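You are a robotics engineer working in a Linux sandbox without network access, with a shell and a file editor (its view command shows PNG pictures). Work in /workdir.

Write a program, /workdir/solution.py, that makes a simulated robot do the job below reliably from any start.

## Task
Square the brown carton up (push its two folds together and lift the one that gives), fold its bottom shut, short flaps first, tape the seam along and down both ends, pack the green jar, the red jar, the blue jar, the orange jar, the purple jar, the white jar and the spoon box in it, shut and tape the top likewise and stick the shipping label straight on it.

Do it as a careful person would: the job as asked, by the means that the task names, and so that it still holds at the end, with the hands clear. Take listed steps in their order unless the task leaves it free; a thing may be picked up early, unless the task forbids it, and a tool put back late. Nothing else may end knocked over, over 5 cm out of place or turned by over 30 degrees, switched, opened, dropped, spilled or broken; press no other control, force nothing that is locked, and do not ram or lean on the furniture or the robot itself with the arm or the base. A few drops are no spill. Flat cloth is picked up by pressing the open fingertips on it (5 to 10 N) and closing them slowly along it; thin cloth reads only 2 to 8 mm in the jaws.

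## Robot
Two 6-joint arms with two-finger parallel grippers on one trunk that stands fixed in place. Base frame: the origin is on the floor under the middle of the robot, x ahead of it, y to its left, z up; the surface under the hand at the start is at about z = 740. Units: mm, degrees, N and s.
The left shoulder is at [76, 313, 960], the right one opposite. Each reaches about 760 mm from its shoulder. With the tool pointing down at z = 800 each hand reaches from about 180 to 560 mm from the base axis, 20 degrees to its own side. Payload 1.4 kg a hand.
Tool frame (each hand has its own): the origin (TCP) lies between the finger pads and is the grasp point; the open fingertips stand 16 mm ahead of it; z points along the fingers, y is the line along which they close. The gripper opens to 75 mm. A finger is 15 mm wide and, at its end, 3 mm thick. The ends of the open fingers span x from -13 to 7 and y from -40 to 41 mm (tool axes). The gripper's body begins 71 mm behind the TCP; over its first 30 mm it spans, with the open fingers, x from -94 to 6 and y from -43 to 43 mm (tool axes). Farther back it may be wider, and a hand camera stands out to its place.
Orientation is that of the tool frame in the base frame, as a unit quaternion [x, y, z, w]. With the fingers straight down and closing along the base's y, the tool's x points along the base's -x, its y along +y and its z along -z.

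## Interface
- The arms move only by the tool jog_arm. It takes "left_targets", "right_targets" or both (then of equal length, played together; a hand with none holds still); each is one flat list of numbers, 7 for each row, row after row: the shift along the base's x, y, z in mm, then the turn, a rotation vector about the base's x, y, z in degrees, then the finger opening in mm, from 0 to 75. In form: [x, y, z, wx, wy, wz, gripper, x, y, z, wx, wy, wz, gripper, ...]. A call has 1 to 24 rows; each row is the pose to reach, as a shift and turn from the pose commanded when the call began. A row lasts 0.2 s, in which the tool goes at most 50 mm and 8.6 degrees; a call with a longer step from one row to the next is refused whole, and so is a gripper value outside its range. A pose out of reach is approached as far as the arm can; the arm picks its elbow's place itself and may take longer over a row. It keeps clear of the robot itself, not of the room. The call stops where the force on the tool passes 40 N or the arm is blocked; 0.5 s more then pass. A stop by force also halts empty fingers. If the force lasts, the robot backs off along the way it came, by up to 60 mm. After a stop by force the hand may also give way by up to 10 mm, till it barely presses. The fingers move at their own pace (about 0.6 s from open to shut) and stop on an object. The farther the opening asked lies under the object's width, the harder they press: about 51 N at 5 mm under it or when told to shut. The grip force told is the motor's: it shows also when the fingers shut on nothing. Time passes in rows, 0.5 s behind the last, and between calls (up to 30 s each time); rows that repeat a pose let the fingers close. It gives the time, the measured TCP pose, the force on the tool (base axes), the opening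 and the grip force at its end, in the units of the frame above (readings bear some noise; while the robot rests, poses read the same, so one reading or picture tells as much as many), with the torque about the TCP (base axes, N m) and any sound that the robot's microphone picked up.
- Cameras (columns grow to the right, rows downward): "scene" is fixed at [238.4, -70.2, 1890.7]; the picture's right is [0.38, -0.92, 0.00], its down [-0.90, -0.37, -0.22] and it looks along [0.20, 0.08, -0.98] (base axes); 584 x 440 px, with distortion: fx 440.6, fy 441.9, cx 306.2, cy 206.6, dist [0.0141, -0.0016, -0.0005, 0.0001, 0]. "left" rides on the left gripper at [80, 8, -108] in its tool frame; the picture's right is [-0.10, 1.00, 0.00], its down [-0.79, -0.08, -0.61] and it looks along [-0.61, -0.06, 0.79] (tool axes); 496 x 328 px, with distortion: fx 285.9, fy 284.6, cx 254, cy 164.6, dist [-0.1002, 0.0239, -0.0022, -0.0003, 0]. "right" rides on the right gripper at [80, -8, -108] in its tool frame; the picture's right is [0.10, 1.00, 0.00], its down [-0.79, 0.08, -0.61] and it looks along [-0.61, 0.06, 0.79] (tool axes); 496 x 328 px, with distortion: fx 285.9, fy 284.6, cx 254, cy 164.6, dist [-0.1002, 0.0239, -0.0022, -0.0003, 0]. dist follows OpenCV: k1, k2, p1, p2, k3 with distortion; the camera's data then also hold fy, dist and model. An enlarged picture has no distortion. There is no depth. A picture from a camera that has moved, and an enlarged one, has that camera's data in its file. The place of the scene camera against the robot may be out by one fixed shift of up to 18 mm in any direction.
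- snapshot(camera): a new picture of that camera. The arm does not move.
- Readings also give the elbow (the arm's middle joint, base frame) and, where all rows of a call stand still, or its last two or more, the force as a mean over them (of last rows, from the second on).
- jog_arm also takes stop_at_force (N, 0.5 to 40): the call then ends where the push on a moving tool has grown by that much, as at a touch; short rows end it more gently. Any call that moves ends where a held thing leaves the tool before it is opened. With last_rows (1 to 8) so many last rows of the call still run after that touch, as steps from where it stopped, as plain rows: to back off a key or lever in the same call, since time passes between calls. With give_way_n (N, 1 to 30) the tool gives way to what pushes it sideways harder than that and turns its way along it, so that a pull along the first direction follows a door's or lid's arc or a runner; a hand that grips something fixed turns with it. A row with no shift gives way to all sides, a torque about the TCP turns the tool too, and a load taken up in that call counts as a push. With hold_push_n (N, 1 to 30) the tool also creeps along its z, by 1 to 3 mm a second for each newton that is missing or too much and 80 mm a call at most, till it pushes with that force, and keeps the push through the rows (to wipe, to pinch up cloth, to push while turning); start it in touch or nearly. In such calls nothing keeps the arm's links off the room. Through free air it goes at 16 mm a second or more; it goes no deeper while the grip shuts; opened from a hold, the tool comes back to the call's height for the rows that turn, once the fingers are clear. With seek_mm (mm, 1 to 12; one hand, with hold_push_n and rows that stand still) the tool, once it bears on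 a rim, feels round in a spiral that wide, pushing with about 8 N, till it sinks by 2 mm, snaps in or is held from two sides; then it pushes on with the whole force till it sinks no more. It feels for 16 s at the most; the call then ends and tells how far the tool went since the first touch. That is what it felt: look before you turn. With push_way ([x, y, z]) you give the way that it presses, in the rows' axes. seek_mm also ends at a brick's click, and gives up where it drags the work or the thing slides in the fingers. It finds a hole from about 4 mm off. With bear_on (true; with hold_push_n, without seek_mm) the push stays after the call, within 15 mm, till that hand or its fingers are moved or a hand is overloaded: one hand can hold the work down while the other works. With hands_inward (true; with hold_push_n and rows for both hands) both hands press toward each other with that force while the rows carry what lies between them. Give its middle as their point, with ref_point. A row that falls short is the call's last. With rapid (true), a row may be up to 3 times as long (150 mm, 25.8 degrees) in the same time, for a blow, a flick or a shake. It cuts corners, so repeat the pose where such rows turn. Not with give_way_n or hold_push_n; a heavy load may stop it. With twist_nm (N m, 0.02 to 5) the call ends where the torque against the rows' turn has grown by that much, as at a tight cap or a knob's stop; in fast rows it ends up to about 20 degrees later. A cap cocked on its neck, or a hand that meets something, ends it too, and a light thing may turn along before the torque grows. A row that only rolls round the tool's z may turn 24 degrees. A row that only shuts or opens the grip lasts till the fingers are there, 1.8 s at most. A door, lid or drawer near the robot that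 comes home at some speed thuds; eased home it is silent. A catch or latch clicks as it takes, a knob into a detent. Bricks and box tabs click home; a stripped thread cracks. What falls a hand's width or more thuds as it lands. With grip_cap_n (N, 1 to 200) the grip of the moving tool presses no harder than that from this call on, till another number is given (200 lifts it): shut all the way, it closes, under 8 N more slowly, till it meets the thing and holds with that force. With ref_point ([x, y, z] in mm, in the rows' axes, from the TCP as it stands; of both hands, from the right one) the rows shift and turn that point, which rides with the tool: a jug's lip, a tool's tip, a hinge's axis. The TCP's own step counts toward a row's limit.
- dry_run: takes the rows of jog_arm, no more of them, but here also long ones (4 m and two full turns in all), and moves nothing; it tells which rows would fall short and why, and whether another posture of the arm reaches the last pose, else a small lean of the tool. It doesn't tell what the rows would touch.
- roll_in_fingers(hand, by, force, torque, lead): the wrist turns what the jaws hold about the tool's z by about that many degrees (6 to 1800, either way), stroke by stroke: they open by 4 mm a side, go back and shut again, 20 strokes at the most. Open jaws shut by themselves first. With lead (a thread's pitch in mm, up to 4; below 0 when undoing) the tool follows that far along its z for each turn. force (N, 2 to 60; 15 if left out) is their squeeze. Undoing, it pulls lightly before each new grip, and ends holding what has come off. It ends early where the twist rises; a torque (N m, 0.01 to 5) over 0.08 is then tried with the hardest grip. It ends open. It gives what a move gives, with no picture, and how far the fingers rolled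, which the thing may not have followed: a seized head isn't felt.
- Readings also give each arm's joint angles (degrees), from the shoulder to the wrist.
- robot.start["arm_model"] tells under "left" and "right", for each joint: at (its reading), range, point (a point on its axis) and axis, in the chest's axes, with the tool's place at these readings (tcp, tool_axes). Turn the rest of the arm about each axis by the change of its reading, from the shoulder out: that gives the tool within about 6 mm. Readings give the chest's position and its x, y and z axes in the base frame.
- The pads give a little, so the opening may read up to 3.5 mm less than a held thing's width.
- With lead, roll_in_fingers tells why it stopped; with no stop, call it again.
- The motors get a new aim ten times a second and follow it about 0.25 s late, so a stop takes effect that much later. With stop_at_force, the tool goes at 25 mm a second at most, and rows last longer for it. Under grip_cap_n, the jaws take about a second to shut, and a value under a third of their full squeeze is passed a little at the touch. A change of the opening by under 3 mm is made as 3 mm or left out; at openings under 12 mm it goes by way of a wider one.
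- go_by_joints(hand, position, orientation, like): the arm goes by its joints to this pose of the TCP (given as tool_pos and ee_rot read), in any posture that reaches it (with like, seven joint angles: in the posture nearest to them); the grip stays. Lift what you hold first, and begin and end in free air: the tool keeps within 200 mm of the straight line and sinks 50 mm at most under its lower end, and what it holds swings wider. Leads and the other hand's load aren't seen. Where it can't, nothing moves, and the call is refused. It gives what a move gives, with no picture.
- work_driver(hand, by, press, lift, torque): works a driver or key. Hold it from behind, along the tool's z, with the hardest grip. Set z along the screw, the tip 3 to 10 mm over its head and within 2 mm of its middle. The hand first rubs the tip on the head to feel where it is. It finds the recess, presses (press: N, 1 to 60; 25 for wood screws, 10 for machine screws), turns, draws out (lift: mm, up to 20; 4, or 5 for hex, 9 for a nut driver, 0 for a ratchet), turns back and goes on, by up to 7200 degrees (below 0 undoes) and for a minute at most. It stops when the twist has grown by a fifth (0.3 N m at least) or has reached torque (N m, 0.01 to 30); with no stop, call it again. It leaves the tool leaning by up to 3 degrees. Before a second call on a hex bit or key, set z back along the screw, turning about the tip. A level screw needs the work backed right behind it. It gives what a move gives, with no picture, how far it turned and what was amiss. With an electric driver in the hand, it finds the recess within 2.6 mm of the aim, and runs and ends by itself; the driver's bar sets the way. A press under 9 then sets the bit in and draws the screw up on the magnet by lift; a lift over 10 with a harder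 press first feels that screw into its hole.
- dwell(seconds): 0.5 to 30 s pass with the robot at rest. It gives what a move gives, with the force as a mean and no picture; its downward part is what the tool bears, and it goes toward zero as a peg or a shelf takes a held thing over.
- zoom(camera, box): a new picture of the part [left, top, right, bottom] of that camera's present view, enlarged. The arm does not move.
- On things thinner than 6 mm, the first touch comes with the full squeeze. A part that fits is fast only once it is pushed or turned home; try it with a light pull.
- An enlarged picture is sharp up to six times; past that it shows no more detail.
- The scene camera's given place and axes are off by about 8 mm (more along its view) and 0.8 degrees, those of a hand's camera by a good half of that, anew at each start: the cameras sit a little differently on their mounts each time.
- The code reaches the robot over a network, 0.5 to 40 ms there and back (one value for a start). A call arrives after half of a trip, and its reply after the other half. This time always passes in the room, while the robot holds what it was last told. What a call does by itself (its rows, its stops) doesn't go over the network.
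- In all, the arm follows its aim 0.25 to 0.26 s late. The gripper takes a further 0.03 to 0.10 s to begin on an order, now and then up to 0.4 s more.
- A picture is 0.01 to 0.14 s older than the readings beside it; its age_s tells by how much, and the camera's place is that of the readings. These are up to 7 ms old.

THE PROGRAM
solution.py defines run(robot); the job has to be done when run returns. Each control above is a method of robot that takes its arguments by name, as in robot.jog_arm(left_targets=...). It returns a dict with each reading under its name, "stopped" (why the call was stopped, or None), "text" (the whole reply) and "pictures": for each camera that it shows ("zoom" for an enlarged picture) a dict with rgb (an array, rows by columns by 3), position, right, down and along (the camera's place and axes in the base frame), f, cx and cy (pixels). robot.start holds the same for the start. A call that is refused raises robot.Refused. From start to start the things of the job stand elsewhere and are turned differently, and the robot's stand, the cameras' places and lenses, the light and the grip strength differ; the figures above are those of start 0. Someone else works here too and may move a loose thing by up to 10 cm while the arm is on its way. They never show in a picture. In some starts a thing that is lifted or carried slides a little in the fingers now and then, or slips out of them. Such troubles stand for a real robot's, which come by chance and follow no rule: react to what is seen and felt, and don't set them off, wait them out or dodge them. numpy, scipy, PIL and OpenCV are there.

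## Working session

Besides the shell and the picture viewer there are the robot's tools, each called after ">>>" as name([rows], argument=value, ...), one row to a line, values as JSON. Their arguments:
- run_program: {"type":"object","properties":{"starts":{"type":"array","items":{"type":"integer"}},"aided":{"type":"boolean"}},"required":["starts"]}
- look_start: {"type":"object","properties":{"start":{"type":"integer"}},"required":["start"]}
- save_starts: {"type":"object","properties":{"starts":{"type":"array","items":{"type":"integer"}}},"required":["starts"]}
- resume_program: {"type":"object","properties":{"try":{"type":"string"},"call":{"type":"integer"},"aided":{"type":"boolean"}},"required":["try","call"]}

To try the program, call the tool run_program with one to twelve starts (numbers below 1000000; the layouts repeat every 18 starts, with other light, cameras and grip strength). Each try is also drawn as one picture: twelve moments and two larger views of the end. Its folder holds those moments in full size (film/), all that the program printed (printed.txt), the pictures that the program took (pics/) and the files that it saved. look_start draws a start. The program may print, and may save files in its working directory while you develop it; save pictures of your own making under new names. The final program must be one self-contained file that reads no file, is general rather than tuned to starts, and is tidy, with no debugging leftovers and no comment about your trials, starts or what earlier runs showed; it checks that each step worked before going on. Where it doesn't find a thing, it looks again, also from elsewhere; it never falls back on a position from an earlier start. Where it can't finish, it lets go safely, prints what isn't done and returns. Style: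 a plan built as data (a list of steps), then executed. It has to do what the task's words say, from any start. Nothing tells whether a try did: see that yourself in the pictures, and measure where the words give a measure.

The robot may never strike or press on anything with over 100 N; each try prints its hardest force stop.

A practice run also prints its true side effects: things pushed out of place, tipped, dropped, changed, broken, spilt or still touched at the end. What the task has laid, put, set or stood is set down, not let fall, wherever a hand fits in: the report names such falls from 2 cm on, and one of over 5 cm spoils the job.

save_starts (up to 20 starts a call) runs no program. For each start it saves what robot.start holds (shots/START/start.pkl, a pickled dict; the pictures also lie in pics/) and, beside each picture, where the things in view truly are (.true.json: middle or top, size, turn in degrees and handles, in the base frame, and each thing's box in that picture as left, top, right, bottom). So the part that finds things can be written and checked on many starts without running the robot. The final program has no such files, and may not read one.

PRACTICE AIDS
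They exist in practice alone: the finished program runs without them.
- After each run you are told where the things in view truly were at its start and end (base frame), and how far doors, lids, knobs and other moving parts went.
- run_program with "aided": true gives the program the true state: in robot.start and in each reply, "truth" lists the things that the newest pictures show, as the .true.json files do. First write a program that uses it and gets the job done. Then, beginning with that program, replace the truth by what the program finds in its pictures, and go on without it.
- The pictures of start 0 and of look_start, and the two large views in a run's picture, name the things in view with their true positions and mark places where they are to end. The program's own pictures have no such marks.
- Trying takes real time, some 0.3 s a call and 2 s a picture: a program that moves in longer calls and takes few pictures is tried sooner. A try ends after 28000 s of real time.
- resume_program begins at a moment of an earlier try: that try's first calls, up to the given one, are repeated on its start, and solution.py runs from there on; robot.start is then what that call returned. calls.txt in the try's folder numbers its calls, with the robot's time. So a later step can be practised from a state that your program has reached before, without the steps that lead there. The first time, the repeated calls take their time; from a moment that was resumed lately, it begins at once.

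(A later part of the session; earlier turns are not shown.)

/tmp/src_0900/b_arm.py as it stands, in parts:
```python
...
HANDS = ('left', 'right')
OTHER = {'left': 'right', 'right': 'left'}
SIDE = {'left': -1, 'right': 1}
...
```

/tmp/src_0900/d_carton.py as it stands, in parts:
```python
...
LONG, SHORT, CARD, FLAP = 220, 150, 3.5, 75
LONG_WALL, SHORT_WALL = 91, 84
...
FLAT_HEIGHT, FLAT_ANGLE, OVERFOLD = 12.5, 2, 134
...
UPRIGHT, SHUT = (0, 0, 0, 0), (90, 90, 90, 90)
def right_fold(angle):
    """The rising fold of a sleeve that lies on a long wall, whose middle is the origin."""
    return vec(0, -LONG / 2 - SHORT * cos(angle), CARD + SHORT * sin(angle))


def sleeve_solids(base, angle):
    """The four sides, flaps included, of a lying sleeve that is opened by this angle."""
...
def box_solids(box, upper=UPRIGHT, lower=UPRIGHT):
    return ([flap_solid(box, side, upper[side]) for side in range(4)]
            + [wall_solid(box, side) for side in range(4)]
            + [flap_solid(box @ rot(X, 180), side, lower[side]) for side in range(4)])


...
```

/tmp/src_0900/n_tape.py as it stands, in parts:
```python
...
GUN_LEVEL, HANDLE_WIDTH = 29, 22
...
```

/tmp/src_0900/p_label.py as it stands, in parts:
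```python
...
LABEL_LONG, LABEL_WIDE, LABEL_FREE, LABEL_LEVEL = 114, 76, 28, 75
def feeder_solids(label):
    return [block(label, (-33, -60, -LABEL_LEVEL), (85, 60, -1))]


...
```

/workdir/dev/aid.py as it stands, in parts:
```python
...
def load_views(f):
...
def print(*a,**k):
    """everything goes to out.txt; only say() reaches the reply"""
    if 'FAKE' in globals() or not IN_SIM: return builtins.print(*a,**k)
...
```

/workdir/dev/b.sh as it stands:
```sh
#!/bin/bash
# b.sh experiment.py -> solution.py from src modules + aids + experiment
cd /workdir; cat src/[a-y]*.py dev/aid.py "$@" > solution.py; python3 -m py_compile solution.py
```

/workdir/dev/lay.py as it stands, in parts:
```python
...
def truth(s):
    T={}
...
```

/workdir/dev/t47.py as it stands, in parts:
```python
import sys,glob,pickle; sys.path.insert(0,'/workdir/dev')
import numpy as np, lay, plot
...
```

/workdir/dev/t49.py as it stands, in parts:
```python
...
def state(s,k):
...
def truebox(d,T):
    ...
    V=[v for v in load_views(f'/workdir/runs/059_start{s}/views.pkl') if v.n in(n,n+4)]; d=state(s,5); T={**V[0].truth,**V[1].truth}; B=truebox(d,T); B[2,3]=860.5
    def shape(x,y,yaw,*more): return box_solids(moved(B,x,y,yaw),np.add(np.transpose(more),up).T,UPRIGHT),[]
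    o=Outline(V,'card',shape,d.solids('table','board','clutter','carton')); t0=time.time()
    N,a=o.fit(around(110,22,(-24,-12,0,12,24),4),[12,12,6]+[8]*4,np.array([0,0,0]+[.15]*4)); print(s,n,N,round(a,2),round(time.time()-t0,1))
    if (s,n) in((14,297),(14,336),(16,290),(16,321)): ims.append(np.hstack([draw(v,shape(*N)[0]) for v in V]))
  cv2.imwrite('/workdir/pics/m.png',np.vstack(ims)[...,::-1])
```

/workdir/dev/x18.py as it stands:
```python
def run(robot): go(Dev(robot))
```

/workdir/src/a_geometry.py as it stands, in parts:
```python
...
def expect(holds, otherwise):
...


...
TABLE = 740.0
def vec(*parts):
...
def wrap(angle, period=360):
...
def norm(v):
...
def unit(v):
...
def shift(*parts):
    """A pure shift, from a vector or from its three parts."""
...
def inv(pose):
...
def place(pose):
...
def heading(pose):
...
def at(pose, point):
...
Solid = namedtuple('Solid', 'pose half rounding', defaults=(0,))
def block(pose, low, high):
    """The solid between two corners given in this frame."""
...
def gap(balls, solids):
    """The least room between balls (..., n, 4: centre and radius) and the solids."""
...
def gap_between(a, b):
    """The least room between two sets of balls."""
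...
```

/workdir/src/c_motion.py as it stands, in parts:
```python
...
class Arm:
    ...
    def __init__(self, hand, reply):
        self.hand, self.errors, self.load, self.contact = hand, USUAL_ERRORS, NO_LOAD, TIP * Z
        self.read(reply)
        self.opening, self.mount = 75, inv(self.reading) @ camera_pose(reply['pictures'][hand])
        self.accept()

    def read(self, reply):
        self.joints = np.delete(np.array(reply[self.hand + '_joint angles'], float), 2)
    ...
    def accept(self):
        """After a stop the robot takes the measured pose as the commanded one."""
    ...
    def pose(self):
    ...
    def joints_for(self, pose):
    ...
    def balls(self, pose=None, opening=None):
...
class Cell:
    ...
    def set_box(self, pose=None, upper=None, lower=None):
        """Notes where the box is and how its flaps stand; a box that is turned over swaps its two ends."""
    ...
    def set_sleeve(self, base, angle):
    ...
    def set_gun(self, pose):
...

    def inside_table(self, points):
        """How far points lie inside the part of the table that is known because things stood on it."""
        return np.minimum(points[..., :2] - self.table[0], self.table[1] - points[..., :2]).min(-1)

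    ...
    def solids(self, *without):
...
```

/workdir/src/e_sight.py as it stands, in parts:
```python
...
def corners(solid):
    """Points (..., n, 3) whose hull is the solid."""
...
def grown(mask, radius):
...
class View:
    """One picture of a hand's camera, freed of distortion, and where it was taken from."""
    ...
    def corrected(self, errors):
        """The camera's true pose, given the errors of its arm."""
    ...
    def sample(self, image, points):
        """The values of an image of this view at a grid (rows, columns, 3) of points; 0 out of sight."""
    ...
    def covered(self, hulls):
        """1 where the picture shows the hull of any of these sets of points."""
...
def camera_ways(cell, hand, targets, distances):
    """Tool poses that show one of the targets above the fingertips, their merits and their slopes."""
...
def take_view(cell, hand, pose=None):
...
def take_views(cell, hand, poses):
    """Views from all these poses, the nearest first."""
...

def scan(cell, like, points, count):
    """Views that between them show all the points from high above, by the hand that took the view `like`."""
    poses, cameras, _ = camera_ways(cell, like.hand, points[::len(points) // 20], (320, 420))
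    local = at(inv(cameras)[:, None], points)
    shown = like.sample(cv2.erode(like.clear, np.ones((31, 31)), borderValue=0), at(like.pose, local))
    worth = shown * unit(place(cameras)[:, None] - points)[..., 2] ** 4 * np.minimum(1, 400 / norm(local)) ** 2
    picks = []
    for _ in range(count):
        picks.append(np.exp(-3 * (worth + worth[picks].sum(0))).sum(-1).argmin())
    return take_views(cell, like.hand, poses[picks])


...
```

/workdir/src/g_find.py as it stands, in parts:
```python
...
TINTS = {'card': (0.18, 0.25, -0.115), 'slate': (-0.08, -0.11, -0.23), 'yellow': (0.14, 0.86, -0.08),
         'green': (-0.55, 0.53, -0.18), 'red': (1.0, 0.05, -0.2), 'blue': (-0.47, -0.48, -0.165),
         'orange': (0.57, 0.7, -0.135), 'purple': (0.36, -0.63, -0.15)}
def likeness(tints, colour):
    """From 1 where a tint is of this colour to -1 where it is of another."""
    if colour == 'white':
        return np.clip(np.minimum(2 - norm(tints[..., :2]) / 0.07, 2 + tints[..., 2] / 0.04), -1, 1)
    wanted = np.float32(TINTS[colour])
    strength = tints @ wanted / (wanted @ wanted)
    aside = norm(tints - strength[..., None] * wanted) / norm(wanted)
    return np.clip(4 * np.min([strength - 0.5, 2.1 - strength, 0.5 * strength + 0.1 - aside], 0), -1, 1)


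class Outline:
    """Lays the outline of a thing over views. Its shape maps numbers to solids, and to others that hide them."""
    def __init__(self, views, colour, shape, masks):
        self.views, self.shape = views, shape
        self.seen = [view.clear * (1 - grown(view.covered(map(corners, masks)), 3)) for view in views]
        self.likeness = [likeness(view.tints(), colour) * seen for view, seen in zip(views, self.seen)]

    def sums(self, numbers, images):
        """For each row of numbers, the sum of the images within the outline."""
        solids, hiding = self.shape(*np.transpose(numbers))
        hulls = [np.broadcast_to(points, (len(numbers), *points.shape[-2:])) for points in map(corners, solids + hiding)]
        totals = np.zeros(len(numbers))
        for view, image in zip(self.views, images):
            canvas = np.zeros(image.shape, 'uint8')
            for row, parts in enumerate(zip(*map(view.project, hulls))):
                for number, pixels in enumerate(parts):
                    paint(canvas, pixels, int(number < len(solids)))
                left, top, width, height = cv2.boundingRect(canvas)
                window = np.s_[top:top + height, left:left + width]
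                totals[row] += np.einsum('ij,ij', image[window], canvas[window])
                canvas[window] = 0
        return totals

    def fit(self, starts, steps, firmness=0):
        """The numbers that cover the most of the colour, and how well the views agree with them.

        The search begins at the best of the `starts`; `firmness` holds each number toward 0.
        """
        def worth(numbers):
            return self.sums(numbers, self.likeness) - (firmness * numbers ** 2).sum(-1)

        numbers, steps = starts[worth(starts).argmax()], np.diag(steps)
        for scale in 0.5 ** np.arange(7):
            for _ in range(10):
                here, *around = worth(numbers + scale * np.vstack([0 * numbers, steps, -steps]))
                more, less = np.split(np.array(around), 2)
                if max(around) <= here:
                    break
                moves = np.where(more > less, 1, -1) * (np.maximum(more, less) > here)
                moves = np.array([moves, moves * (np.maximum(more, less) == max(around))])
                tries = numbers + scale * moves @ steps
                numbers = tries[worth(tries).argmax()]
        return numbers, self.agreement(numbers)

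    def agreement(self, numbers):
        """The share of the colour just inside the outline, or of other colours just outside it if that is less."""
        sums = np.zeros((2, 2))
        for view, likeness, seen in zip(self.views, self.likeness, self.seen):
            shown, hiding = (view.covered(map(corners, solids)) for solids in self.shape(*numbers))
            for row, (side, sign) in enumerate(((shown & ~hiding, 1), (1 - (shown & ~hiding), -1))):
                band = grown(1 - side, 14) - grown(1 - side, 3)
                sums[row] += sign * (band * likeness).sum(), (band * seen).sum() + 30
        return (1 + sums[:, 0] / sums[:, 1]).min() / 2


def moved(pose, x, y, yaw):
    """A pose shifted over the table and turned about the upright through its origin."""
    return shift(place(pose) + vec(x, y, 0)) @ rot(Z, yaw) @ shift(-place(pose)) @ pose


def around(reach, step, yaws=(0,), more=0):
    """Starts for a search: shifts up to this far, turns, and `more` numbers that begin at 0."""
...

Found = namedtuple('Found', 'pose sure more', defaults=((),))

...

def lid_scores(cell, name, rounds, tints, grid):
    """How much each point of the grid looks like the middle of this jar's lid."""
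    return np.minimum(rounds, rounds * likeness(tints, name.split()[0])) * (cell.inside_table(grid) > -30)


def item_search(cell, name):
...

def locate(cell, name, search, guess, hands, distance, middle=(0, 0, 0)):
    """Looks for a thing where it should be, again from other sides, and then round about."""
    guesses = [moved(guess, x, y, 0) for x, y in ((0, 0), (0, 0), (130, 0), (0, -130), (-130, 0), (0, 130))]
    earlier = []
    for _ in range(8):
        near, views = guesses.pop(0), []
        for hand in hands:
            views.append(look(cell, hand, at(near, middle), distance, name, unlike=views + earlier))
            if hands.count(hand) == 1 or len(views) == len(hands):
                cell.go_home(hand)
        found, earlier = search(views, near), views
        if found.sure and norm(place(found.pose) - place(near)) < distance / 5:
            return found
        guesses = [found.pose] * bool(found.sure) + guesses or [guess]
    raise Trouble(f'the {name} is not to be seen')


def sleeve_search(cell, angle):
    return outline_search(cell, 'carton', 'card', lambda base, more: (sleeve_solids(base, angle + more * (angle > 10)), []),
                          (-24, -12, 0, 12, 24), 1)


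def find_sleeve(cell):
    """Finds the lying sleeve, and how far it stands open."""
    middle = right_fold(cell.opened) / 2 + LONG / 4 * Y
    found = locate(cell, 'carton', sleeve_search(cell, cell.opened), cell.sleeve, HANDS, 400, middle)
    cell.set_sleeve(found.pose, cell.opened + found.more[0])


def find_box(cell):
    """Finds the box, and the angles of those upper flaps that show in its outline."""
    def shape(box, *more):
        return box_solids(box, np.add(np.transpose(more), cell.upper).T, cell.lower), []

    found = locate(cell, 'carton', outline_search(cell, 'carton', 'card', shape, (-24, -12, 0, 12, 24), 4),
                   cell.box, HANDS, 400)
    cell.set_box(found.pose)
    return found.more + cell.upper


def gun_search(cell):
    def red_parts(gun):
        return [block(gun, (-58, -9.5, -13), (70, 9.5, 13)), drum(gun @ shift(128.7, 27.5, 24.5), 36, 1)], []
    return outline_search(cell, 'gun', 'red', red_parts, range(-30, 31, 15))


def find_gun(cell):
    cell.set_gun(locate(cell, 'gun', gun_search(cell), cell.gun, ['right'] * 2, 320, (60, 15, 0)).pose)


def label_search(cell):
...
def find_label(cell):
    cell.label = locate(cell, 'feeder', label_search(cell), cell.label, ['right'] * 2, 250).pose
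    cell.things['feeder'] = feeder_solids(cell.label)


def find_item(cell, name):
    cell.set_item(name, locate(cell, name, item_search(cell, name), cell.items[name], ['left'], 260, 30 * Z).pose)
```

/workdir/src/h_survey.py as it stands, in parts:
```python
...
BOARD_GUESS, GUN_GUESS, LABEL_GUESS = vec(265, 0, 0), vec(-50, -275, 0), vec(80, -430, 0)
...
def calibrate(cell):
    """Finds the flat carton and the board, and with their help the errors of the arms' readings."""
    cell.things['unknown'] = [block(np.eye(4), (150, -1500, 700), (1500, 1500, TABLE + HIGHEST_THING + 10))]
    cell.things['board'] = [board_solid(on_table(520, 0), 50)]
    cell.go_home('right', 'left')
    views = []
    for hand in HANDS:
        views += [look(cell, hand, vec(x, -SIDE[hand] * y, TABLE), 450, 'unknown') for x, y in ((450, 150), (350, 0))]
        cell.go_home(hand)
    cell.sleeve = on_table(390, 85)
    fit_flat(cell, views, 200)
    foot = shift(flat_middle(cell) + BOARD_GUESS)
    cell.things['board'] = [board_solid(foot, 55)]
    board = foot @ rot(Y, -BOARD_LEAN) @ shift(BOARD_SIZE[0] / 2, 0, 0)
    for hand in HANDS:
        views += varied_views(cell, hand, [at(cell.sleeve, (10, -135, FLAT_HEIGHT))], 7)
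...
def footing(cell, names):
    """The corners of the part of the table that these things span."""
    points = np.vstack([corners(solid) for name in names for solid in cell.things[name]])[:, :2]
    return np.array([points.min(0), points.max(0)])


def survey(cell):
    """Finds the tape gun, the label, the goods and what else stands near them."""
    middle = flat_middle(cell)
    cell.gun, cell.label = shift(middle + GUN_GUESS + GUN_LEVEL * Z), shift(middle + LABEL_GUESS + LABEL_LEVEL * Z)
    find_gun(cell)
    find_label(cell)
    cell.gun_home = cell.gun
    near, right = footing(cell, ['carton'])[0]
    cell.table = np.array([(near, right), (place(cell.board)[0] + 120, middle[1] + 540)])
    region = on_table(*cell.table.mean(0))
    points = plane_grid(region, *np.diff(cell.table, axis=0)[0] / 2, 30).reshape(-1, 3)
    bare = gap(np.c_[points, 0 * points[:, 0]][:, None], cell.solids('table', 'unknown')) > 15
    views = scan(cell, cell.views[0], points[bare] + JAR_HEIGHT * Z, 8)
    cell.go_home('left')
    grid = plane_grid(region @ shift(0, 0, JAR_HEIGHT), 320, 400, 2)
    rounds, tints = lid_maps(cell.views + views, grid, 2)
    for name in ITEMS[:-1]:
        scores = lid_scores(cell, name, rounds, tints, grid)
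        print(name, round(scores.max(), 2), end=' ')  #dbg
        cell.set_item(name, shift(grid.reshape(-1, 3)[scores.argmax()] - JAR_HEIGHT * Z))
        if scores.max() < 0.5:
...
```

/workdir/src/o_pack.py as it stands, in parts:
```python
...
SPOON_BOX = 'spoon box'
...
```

View /workdir/pics/m.png

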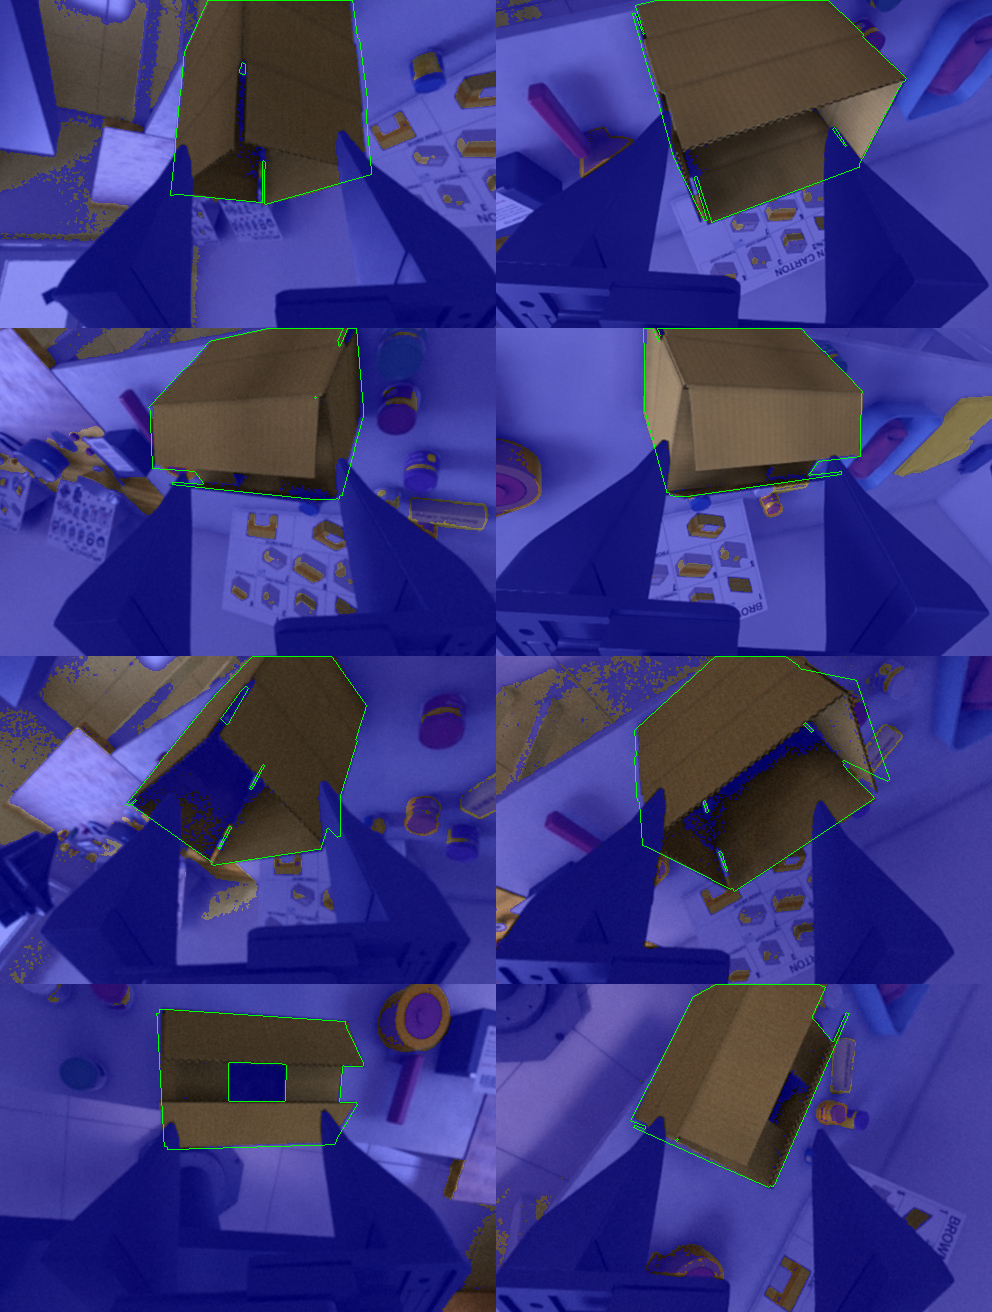

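```bash
cd /workdir; cat > dev/ed.py <<'E'
def sub(f,a,b,n=1):
    f='/workdir/'+f; s=open(f).read(); assert s.count(a)>=1,(f,a); assert n==0 or s.count(a)==n,(f,a,s.count(a)); open(f,'w').write(s.replace(a,b))
def between(f,a,b,new):
    """replaces from the start of a up to (not including) b; b=None: to the end"""
    f='/workdir/'+f; s=open(f).read(); assert s.count(a)==1,(f,a,s.count(a)); i=s.index(a); j=len(s) if b is None else s.index(b,i+1); open(f,'w').write(s[:i]+new+s[j:])
E
python3 - <<'E'
import sys; sys.path.insert(0,'/workdir/dev'); from ed import *
sub('src/c_motion.py','''        self.accept()

    def read(''','''        self.sight = View(self, reply['pictures'][hand], np.zeros((0, 4)))
        self.accept()

    def read(''')
between('src/e_sight.py','def scan(',None,'''def in_sight(arm, cameras, points):
    """How well (0 to 1) each of the points lies inside the free part of the picture from each camera pose."""
    inside = cv2.distanceTransform(np.pad(np.uint8(arm.sight.clear), 1), cv2.DIST_L2, 3)
    return arm.sight.sample(np.minimum(inside / 20, 1), at(arm.sight.pose @ inv(cameras)[:, None], points))


def scan(cell, hand, points, count):
    """Views that between them show all the points from high above."""
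    poses, cameras, _ = camera_ways(cell, hand, points[::len(points) // 20], (320, 420))
    lines = place(cameras)[:, None] - points
    worth = in_sight(cell.arms[hand], cameras, points) * unit(lines)[..., 2] ** 4 * np.minimum(1, 400 / norm(lines)) ** 2
    picks = []
    for _ in range(count):
        picks.append(np.exp(-3 * (worth + worth[picks].sum(0))).sum(-1).argmin())
    return take_views(cell, hand, poses[picks])


def look(cell, hand, points, distance, name=None, unlike=()):
    """A steep view of the points, past everything but the named thing, from another side than the views `unlike`."""
    arm, target = cell.arms[hand], (points.min(0) + points.max(0)) / 2
    poses, cameras, slopes = camera_ways(cell, hand, [target], distance * vec(1, 1.15, 1.35, 1.6, 1.9))
    expect(len(poses), f'the {hand} camera cannot get there')
    lines = place(cameras) - target
    sight = np.pad(target + lines[:, None] * np.linspace(0.1, 0.9, 17)[:, None], ((0, 0), (0, 0), (0, 1)))
    free = np.minimum(gap(sight, cell.solids('table', name)), gap_between(sight, cell.arms[OTHER[hand]].balls()) / 3)
    costs = (2 * norm(lines) / distance - slopes / 30 - np.minimum(free, 25) / 8
             - 8 * in_sight(arm, cameras, points).mean(-1) + np.abs(arm.joints_for(poses) - arm.joints).max(-1) / 80)
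    for view in unlike:
        costs += np.maximum(0, 3 - 5 * norm(unit(lines) - unit(place(view.pose) - target)))
    return take_view(cell, hand, poses[costs.argmin()])


''')
sub('src/h_survey.py',"look(cell, hand, vec(x, -SIDE[hand] * y, TABLE), 450","look(cell, hand, vec(x, -SIDE[hand] * y, TABLE)[None], 450")
sub('src/h_survey.py',"scan(cell, cell.views[0], ","scan(cell, 'left', ")
sub('src/h_survey.py','''    cell.gun, cell.label = shift(middle + GUN_GUESS + GUN_LEVEL * Z), shift(middle + LABEL_GUESS + LABEL_LEVEL * Z)
    find_gun(cell)
''','''    cell.set_gun(shift(middle + GUN_GUESS + GUN_LEVEL * Z))
    find_gun(cell)
    cell.set_label(shift(middle + LABEL_GUESS + LABEL_LEVEL * Z))
''')
sub('src/h_survey.py',"    points = np.vstack([corners(solid) for name in names for solid in cell.things[name]])[:, :2]","    points = np.vstack([cell.points(name) for name in names])[:, :2]")
sub('src/c_motion.py','''    def inside_table(''','''    def set_label(self, pose):
        self.label, self.things['feeder'] = pose, feeder_solids(pose)

    def points(self, name):
        return np.vstack([corners(solid) for solid in self.things[name]])

    def inside_table(''')
sub('src/g_find.py','''def locate(cell, name, search, guess, hands, distance, middle=(0, 0, 0)):''','''def locate(cell, name, search, guess, hands, distance):''')
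sub('src/g_find.py',"look(cell, hand, at(near, middle), distance","look(cell, hand, at(near @ inv(guess), cell.points(name)), distance")
sub('src/g_find.py','''    middle = right_fold(cell.opened) / 2 + LONG / 4 * Y
    found = locate(cell, 'carton', sleeve_search(cell, cell.opened), cell.sleeve, HANDS, 400, middle)
    cell.set_sleeve(found.pose, cell.opened + found.more[0])
''','''    def search(views, near):
        return max((sleeve_search(cell, angle)(views, near) for angle in angles), key=lambda found: found.worth)

    angles = (FLAT_ANGLE, 35, 60, 90) if cell.opened > FLAT_ANGLE else (FLAT_ANGLE,)
    found = locate(cell, 'carton', search, cell.sleeve, HANDS, 400)
    cell.set_sleeve(found.pose, found.more[0])
''')
sub('src/g_find.py',"['right'] * 2, 320, (60, 15, 0))","['right'] * 2, 320)")
sub('src/g_find.py',"['left'], 260, 30 * Z)","['left'], 260)")
sub('src/g_find.py','''    cell.label = locate(cell, 'feeder', label_search(cell), cell.label, ['right'] * 2, 250).pose
    cell.things['feeder'] = feeder_solids(cell.label)
''','''    cell.set_label(locate(cell, 'feeder', label_search(cell), cell.label, ['right'] * 2, 250).pose)
''')
sub('src/g_find.py','''    wanted = np.float32(TINTS[colour])
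''','''    wanted = np.float32(TINTS[colour])
    if colour == 'card':
        tints = np.maximum(tints, np.float32([-9, -9, -0.15]))
''')
between('src/g_find.py','Found = namedtuple','def lid_scores','''Found = namedtuple('Found', 'pose sure more worth', defaults=((), 0))


def outline_search(cell, name, colour, shape, yaws, angles=()):
    """A search for a thing near a pose. Its shape may take angles too, which are near the given ones."""
    def search(views, near, reach=110):
        outline = Outline(views, colour,
                          lambda x, y, yaw, *more: shape(moved(near, x, y, yaw), *map(np.add, more, angles)),
                          cell.solids('table', 'board', 'clutter', 'unknown', name))
        numbers, worth = outline.fit(around(reach, 22, yaws, len(angles)), [12, 12, 6] + [8] * len(angles),
                                     np.array([0, 0, 0] + [0.15] * len(angles)))
        print(f'<{name} {outline.agreement(numbers):.2f}>', end='')  #dbg
        return Found(moved(near, *numbers[:3]), outline.agreement(numbers) > 0.8, numbers[3:] + angles, worth)
    return search


''')
sub('src/g_find.py',"return numbers, self.agreement(numbers)","return numbers, worth(numbers[None])[0]")
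sub('src/g_find.py',"and how well the views agree with them.","and how much that is.")
sub('src/g_find.py','''lambda base, more: (sleeve_solids(base, angle + more * (angle > 10)), []),
                          (-24, -12, 0, 12, 24), 1)''','''lambda base, opened: (sleeve_solids(base, opened if angle > 10 else angle), []),
                          (-24, -12, 0, 12, 24), [angle])''')
between('src/g_find.py','def find_box(','def gun_search','''def box_search(cell):
    return outline_search(cell, 'carton', 'card', lambda box, *upper: (box_solids(box, upper, cell.lower), []),
                          (-24, -12, 0, 12, 24), cell.upper)


def find_box(cell):
    """Finds the box, and the angles of those upper flaps that show in its outline."""
    found = locate(cell, 'carton', box_search(cell), cell.box, HANDS, 400)
    cell.set_box(found.pose)
    return found.more


''')
between('src/g_find.py','    def agreement(','def moved','''    def agreement(self, numbers):
        """The share of the colour just inside the outline, or of other colours just outside it if that is less."""
        right, total = np.zeros(2), np.full(2, 30.0)
        for view, likeness in zip(self.views, self.likeness):
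            shown, hiding = (view.covered(map(corners, solids)) for solids in self.shape(*numbers))
            outside = 1 - (shown & ~hiding)
            for side, (beyond, sign) in enumerate(((outside, 1), (1 - outside, -1))):
                votes = sign * likeness[grown(beyond, 20) > grown(beyond, 3)]
                right[side], total[side] = right[side] + (votes > 0.6).sum(), total[side] + (np.abs(votes) > 0.6).sum()
        return (right / total).min()


''')
sub('src/g_find.py','''        self.seen = [view.clear * (1 - grown(view.covered(map(corners, masks)), 3)) for view in views]
        self.likeness = [likeness(view.tints(), colour) * seen for view, seen in zip(views, self.seen)]
''','''        self.likeness = [likeness(view.tints(), colour) * view.clear * (1 - grown(view.covered(map(corners, masks)), 3))
                         for view in views]
''')
sub('src/g_find.py','''    def sums(self, numbers, images):
        """For each row of numbers, the sum of the images within the outline."""''','''    def sums(self, numbers):
        """For each row of numbers, the sum of the likeness within the outline."""''')
sub('src/g_find.py',"zip(self.views, images)","zip(self.views, self.likeness)")
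sub('src/g_find.py',"self.sums(numbers, self.likeness)","self.sums(numbers)")
sub('dev/t49.py',"print(s,n,N,round(a,2)","print(s,n,N,round(o.agreement(N),2)")
sub('dev/t49.py',"((14,297),(14,336),(16,290),(16,321))","((17,302),(1,285),(16,290),(16,434))")
E
dev/b.sh dev/x18.py; python3 dev/t49.py
```

```text
14 297 [-1.5 -4.5 -0.8  2.4 -2.8  1.  -0.2] 0.97 0.5
14 313 [ 0.8 -1.5 -0.4 -4.5 -1.   2.5  0.9] 0.83 0.5
14 336 [ 2.2 -3.   0.9  0.  -2.5  0.   1. ] 1.0 0.4
16 290 [ 3.  -6.   0.8 -1.5  2.9  0.  -1.8] 0.71 0.5
16 306 [ 1.5 -3.   0.  -1.4  1.5 13.4  0.5] 0.94 0.4
16 321 [ 0.2 -3.  -0.8  0.  21.8  7.6 -4.8] 0.97 0.4
17 302 [ 0.4  0.  -0.9  2.4 62.6 -0.4 -0.9] 0.95 0.6
17 333 [ 3.  -0.8  0.   0.2 -1.5 -1.8 37.5] 0.99 0.5
1 285 [-122.  -101.     7.9   42.2    5.2   23.    45.8] 0.83 0.6
16 434 [-10.   34.    4.1   0.   -7.8   0.   -8.5] 0.78 0.5
```

View /workdir/pics/m.png

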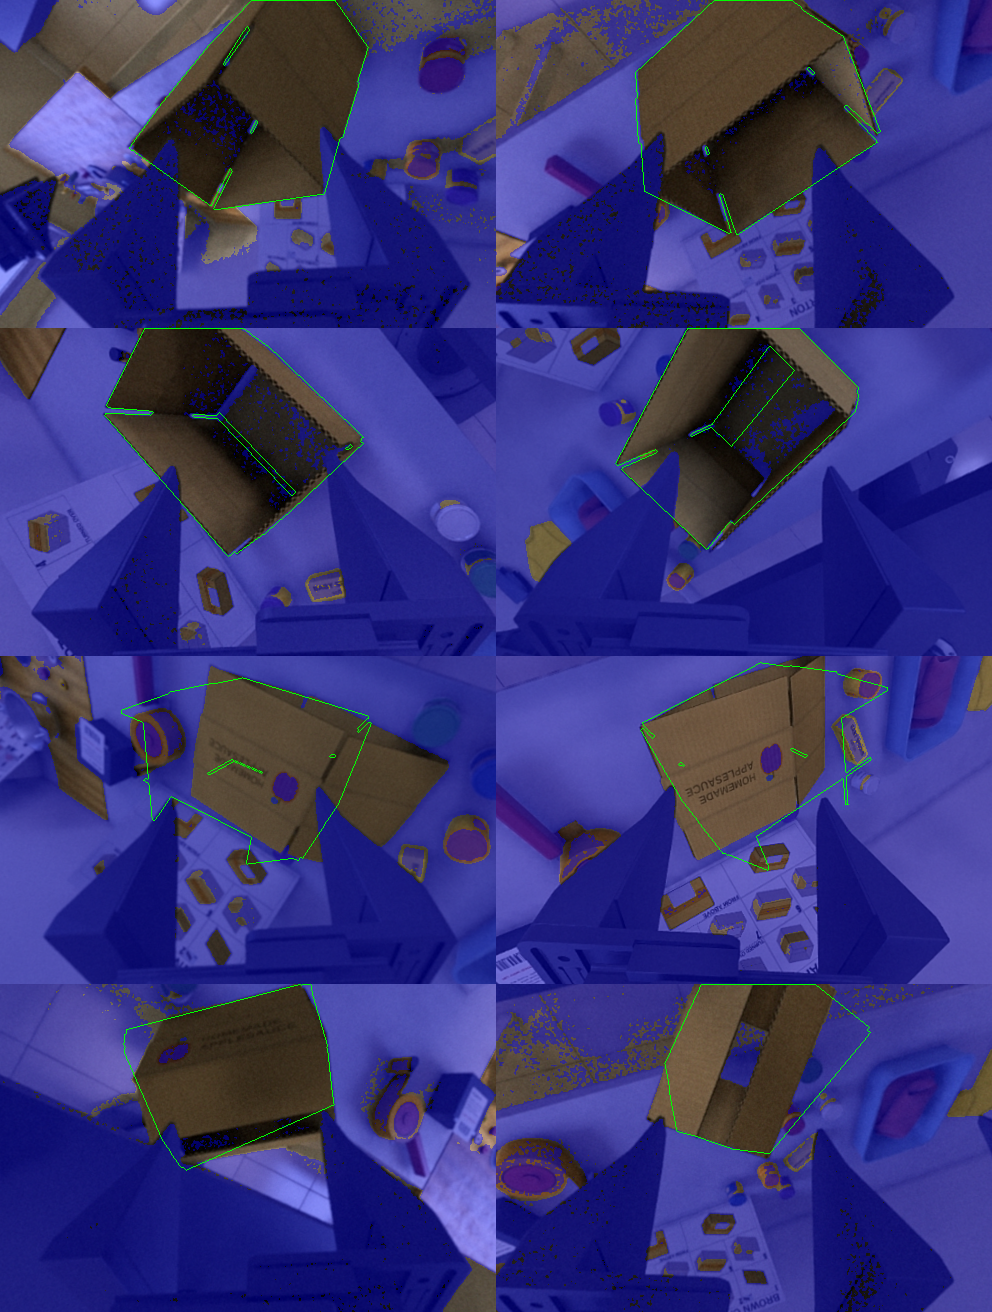

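```bash
cd /workdir; python3 - <<'E'
import sys; sys.path.insert(0,'/workdir/dev'); from ed import *
between('src/g_find.py','    def agreement(','def moved','''    def agreement(self, numbers):
        """The share of the outline along which the colour does end."""
        steps = []
        for view, likeness in zip(self.views, self.likeness):
            shown, hiding = (view.covered(map(corners, solids)) for solids in self.shape(*numbers))
            inside, seen = shown & ~hiding, np.float32(likeness != 0)
            (near, near_weight), (far, far_weight) = (
                [cv2.blur(image * side, (11, 11))[grown(inside, 1) > inside] for image in (likeness, seen)]
                for side in (inside, 1 - inside))
            both = np.minimum(near_weight, far_weight) > 0.3
            steps += list(near[both] / near_weight[both] - far[both] / far_weight[both])
        return (np.array(steps) > 0.45).sum() / (len(steps) + 10)


''')
sub('src/g_find.py','''    return outline_search(cell, 'carton', 'card', lambda box, *upper: (box_solids(box, upper, cell.lower), []),
                          (-24, -12, 0, 12, 24), cell.upper)
''','''    def shape(box, *upper):
        return [*box_solids(box, upper, cell.lower), Solid(box, vec(LONG, SHORT, SHORT_WALL) / 2)], []
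    return outline_search(cell, 'carton', 'card', shape, (-24, -12, 0, 12, 24), cell.upper)
''')
sub('dev/t49.py',"up).T,UPRIGHT),[]","up).T,UPRIGHT)+[Solid(moved(B,x,y,yaw),vec(110,75,42))],[]")
E
dev/b.sh dev/x18.py; cat >> dev/t49.py <<'E'
  S.print=lambda *a,**k:builtins.print(*a,**k)
  for s,n,k in((1,265,4),(14,269,4),(16,262,4),(17,261,4),(1,219,3),(14,231,3),(16,222,3),(17,236,3)):
    V=[v for v in load_views(f'/workdir/runs/059_start{s}/views.pkl') if v.n in(n,n+4)]; d=state(s,k); t=V[1].truth['brown carton']
    F=max((sleeve_search(d,a)(V,d.sleeve) for a in ((2,35,60,90) if k==4 else (2,))),key=lambda f:f.worth); print(s,n,F.more,at(d.gauge,place(F.pose))-t['centre'],round(wrap(heading(d.gauge@F.pose)-t['yaw']-90),1))
  for s in(1,14,16,17,15):
    A=load_views(f'/workdir/runs/059_start{s}/views.pkl'); d=state(s,3); cal=[v for v in A if v.n>=96][:12]
    for v in cal: v.pose=v.corrected(d.arms[v.hand].errors)
    R=[v for v in cal if v.hand=='right'][-4:]; L=[v for v in A if v.hand=='left' and 96<v.n<150]
    gun_search(d)(R[:2],d.gun,22); label_search(d)(R[2:],d.label,22); item_search(d,SPOON_BOX)(L,d.items[SPOON_BOX],22); sleeve_search(d,2)(A[:11],d.sleeve,22); print()
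E
python3 dev/t49.py
```

```text
14 297 [ 0.  -1.7 -1.1  4.9 -2.1 -0.9  1.1] 0.69 0.5
14 313 [ 0.4 -3.   0.   0.  -1.1  0.   0.8] 0.81 0.5
14 336 [ 2.2 -3.   0.9  0.  -2.5  0.   1. ] 0.87 0.4
16 290 [-60.   48.5 -35.2   0.   -8.   -9.  -21.2] 0.31 0.5
16 306 [ 1.5 -3.   0.   0.   1.5  0.   0.5] 0.96 0.4
16 321 [ 0.  -3.  -0.4  0.  -4.5  0.  -6. ] 0.94 0.5
17 302 [ 1.9 -0.2 -0.8  2.   1.2 -0.4  0.1] 0.98 0.6
17 333 [ 3.2 -1.7  0.   0.  -3.6  0.  -2.1] 0.99 0.5
1 285 [-122.  -101.4    7.5   42.6   -8.9   23.2   45.4] 0.43 0.6
16 434 [-12.6  37.2   3.8   0.  -12.5   0.  -13.8] 0.6 0.5
<carton 0.25><carton 0.98><carton 0.99><carton 0.25>1 265 [32.] [-0.4  6.4 -2. ] -0.0
<carton 0.49><carton 0.72><carton 0.72><carton 0.87>14 269 [90.6] [ 1.4 -0.2 -2. ] 0.7
<carton 0.07><carton 0.85><carton 0.69><carton 0.94>16 262 [92.2] [ 1.   1.8 -2. ] 0.2
<carton 0.14><carton 0.50><carton 0.60><carton 0.93>17 261 [89.] [ 1.1  0.7 -2. ] -0.2
<carton 0.98>1 219 [2.] [-0.8  2.8 -2. ] -0.4Traceback (most recent call last):
  File "/workdir/dev/t49.py", line 23, in <module>
    V=[v for v in load_views(f'/workdir/runs/059_start{s}/views.pkl') if v.n in(n,n+4)]; d=state(s,k); t=V[1].truth['brown carton']
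                                                                                                         ~~~~~~~~~~^^^^^^^^^^^^^^^^
KeyError: 'brown carton'
```

```bash
cd /workdir; cat > dev/t50.py <<'E'
import sys; sys.path.insert(0,'/workdir/dev'); from t49 import *
rows=[]
for s,n,up in((14,297,UPRIGHT),(14,313,(88,0,88,0)),(16,290,UPRIGHT),(16,321,(88,51,88,51)),(17,302,UPRIGHT),(17,333,(88,51,88,51))):
    V=[v for v in load_views(f'/workdir/runs/059_start{s}/views.pkl') if v.n in(n,n+4)]; d=state(s,5); T={**V[0].truth,**V[1].truth}; B=truebox(d,T); B[2,3]=860.5
    for v in V:
        m=v.covered(map(corners,box_solids(B,up))); t=v.tints(); card=(grown(1-m,6)==0)&(v.clear>0)
        tab=v.covered([corners(block(np.eye(4),(x,y,739),(x+100,y+100,740))) for x in np.arange(d.table[0][0]-40,1200,100) for y in range(-1500,1500,100)])
        fl=(grown(m|tab,8)==0)&(v.clear>0)&(likeness(t,'card')>-.3)
        print(s,v.n,'card',np.percentile(t[card],[10,50,90],axis=0).T.ravel()*100,'floor',fl.sum(),np.percentile(t[fl],[10,50,90],axis=0).T.ravel()*100 if fl.sum()>300 else '')
    if s==16 and n==290 or n==297: rows.append(np.hstack([v.rgb for v in V]))
cv2.imwrite('/workdir/pics/m.png',np.vstack(rows)[...,::-1])
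E
python3 dev/t50.py
```

```text
14 297 card [ 18.7  21.3  24.2  26.9  32.1  37.  -33.6 -25.6 -18.8] floor 19314 [  6.8  10.5  13.6   8.6  11.3  15.6 -19.1 -15.2 -11.4]
14 301 card [ 15.8  19.8  21.1  22.5  28.4  30.2 -27.1 -17.5 -15.5] floor 288 
14 313 card [ 15.4  17.2  19.3  21.8  24.3  27.2 -25.1 -14.6  -9.3] floor 490 [  9.2  17.2  32.4  10.9  21.3  38.  -16.5 -10.1  -5.8]
14 317 card [ 13.1  14.6  16.5  18.2  20.6  22.7 -22.6  -9.4  -4.5] floor 0 
16 290 card [ 16.7  20.   27.7  33.   40.5  52.2 -62.8 -38.  -32. ] floor 14828 [  6.    9.   13.1  11.8  17.5  22.1 -27.8 -23.1 -17. ]
16 294 card [ 16.3  21.2  26.1  23.4  31.4  40.2 -39.8 -13.7 -11.5] floor 9519 [ 8.9 11.4 14.4 10.  12.6 15.5 -9.2 -6.3 -4.1]
16 321 card [ 11.6  15.4  17.6  19.1  24.3  27.7 -22.7 -18.1  -9. ] floor 732 [  8.8  11.4  14.9   7.4  11.1  16.7 -19.1 -16.1 -12.2]
16 325 card [ 14.3  16.9  19.9  19.9  23.8  28.1 -26.3  -7.7  -5.2] floor 665 [ 8.9 10.8 12.8  8.   9.8 11.7 -7.3 -5.1 -4.2]
17 302 card [ 17.9  22.3  32.7  23.3  30.   47.3 -55.2 -28.8 -12.2] floor 0 
17 306 card [ 11.9  17.4  25.1  14.1  22.8  35.  -47.6 -19.4  -4.8] floor 0 
17 333 card [ 16.3  18.7  20.9  23.2  26.4  29.9 -28.4  -9.7  -7.4] floor 0 
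17 337 card [ 14.8  18.6  20.4  20.9  25.6  29.2 -21.6 -13.4  -4.4] floor 0 
```

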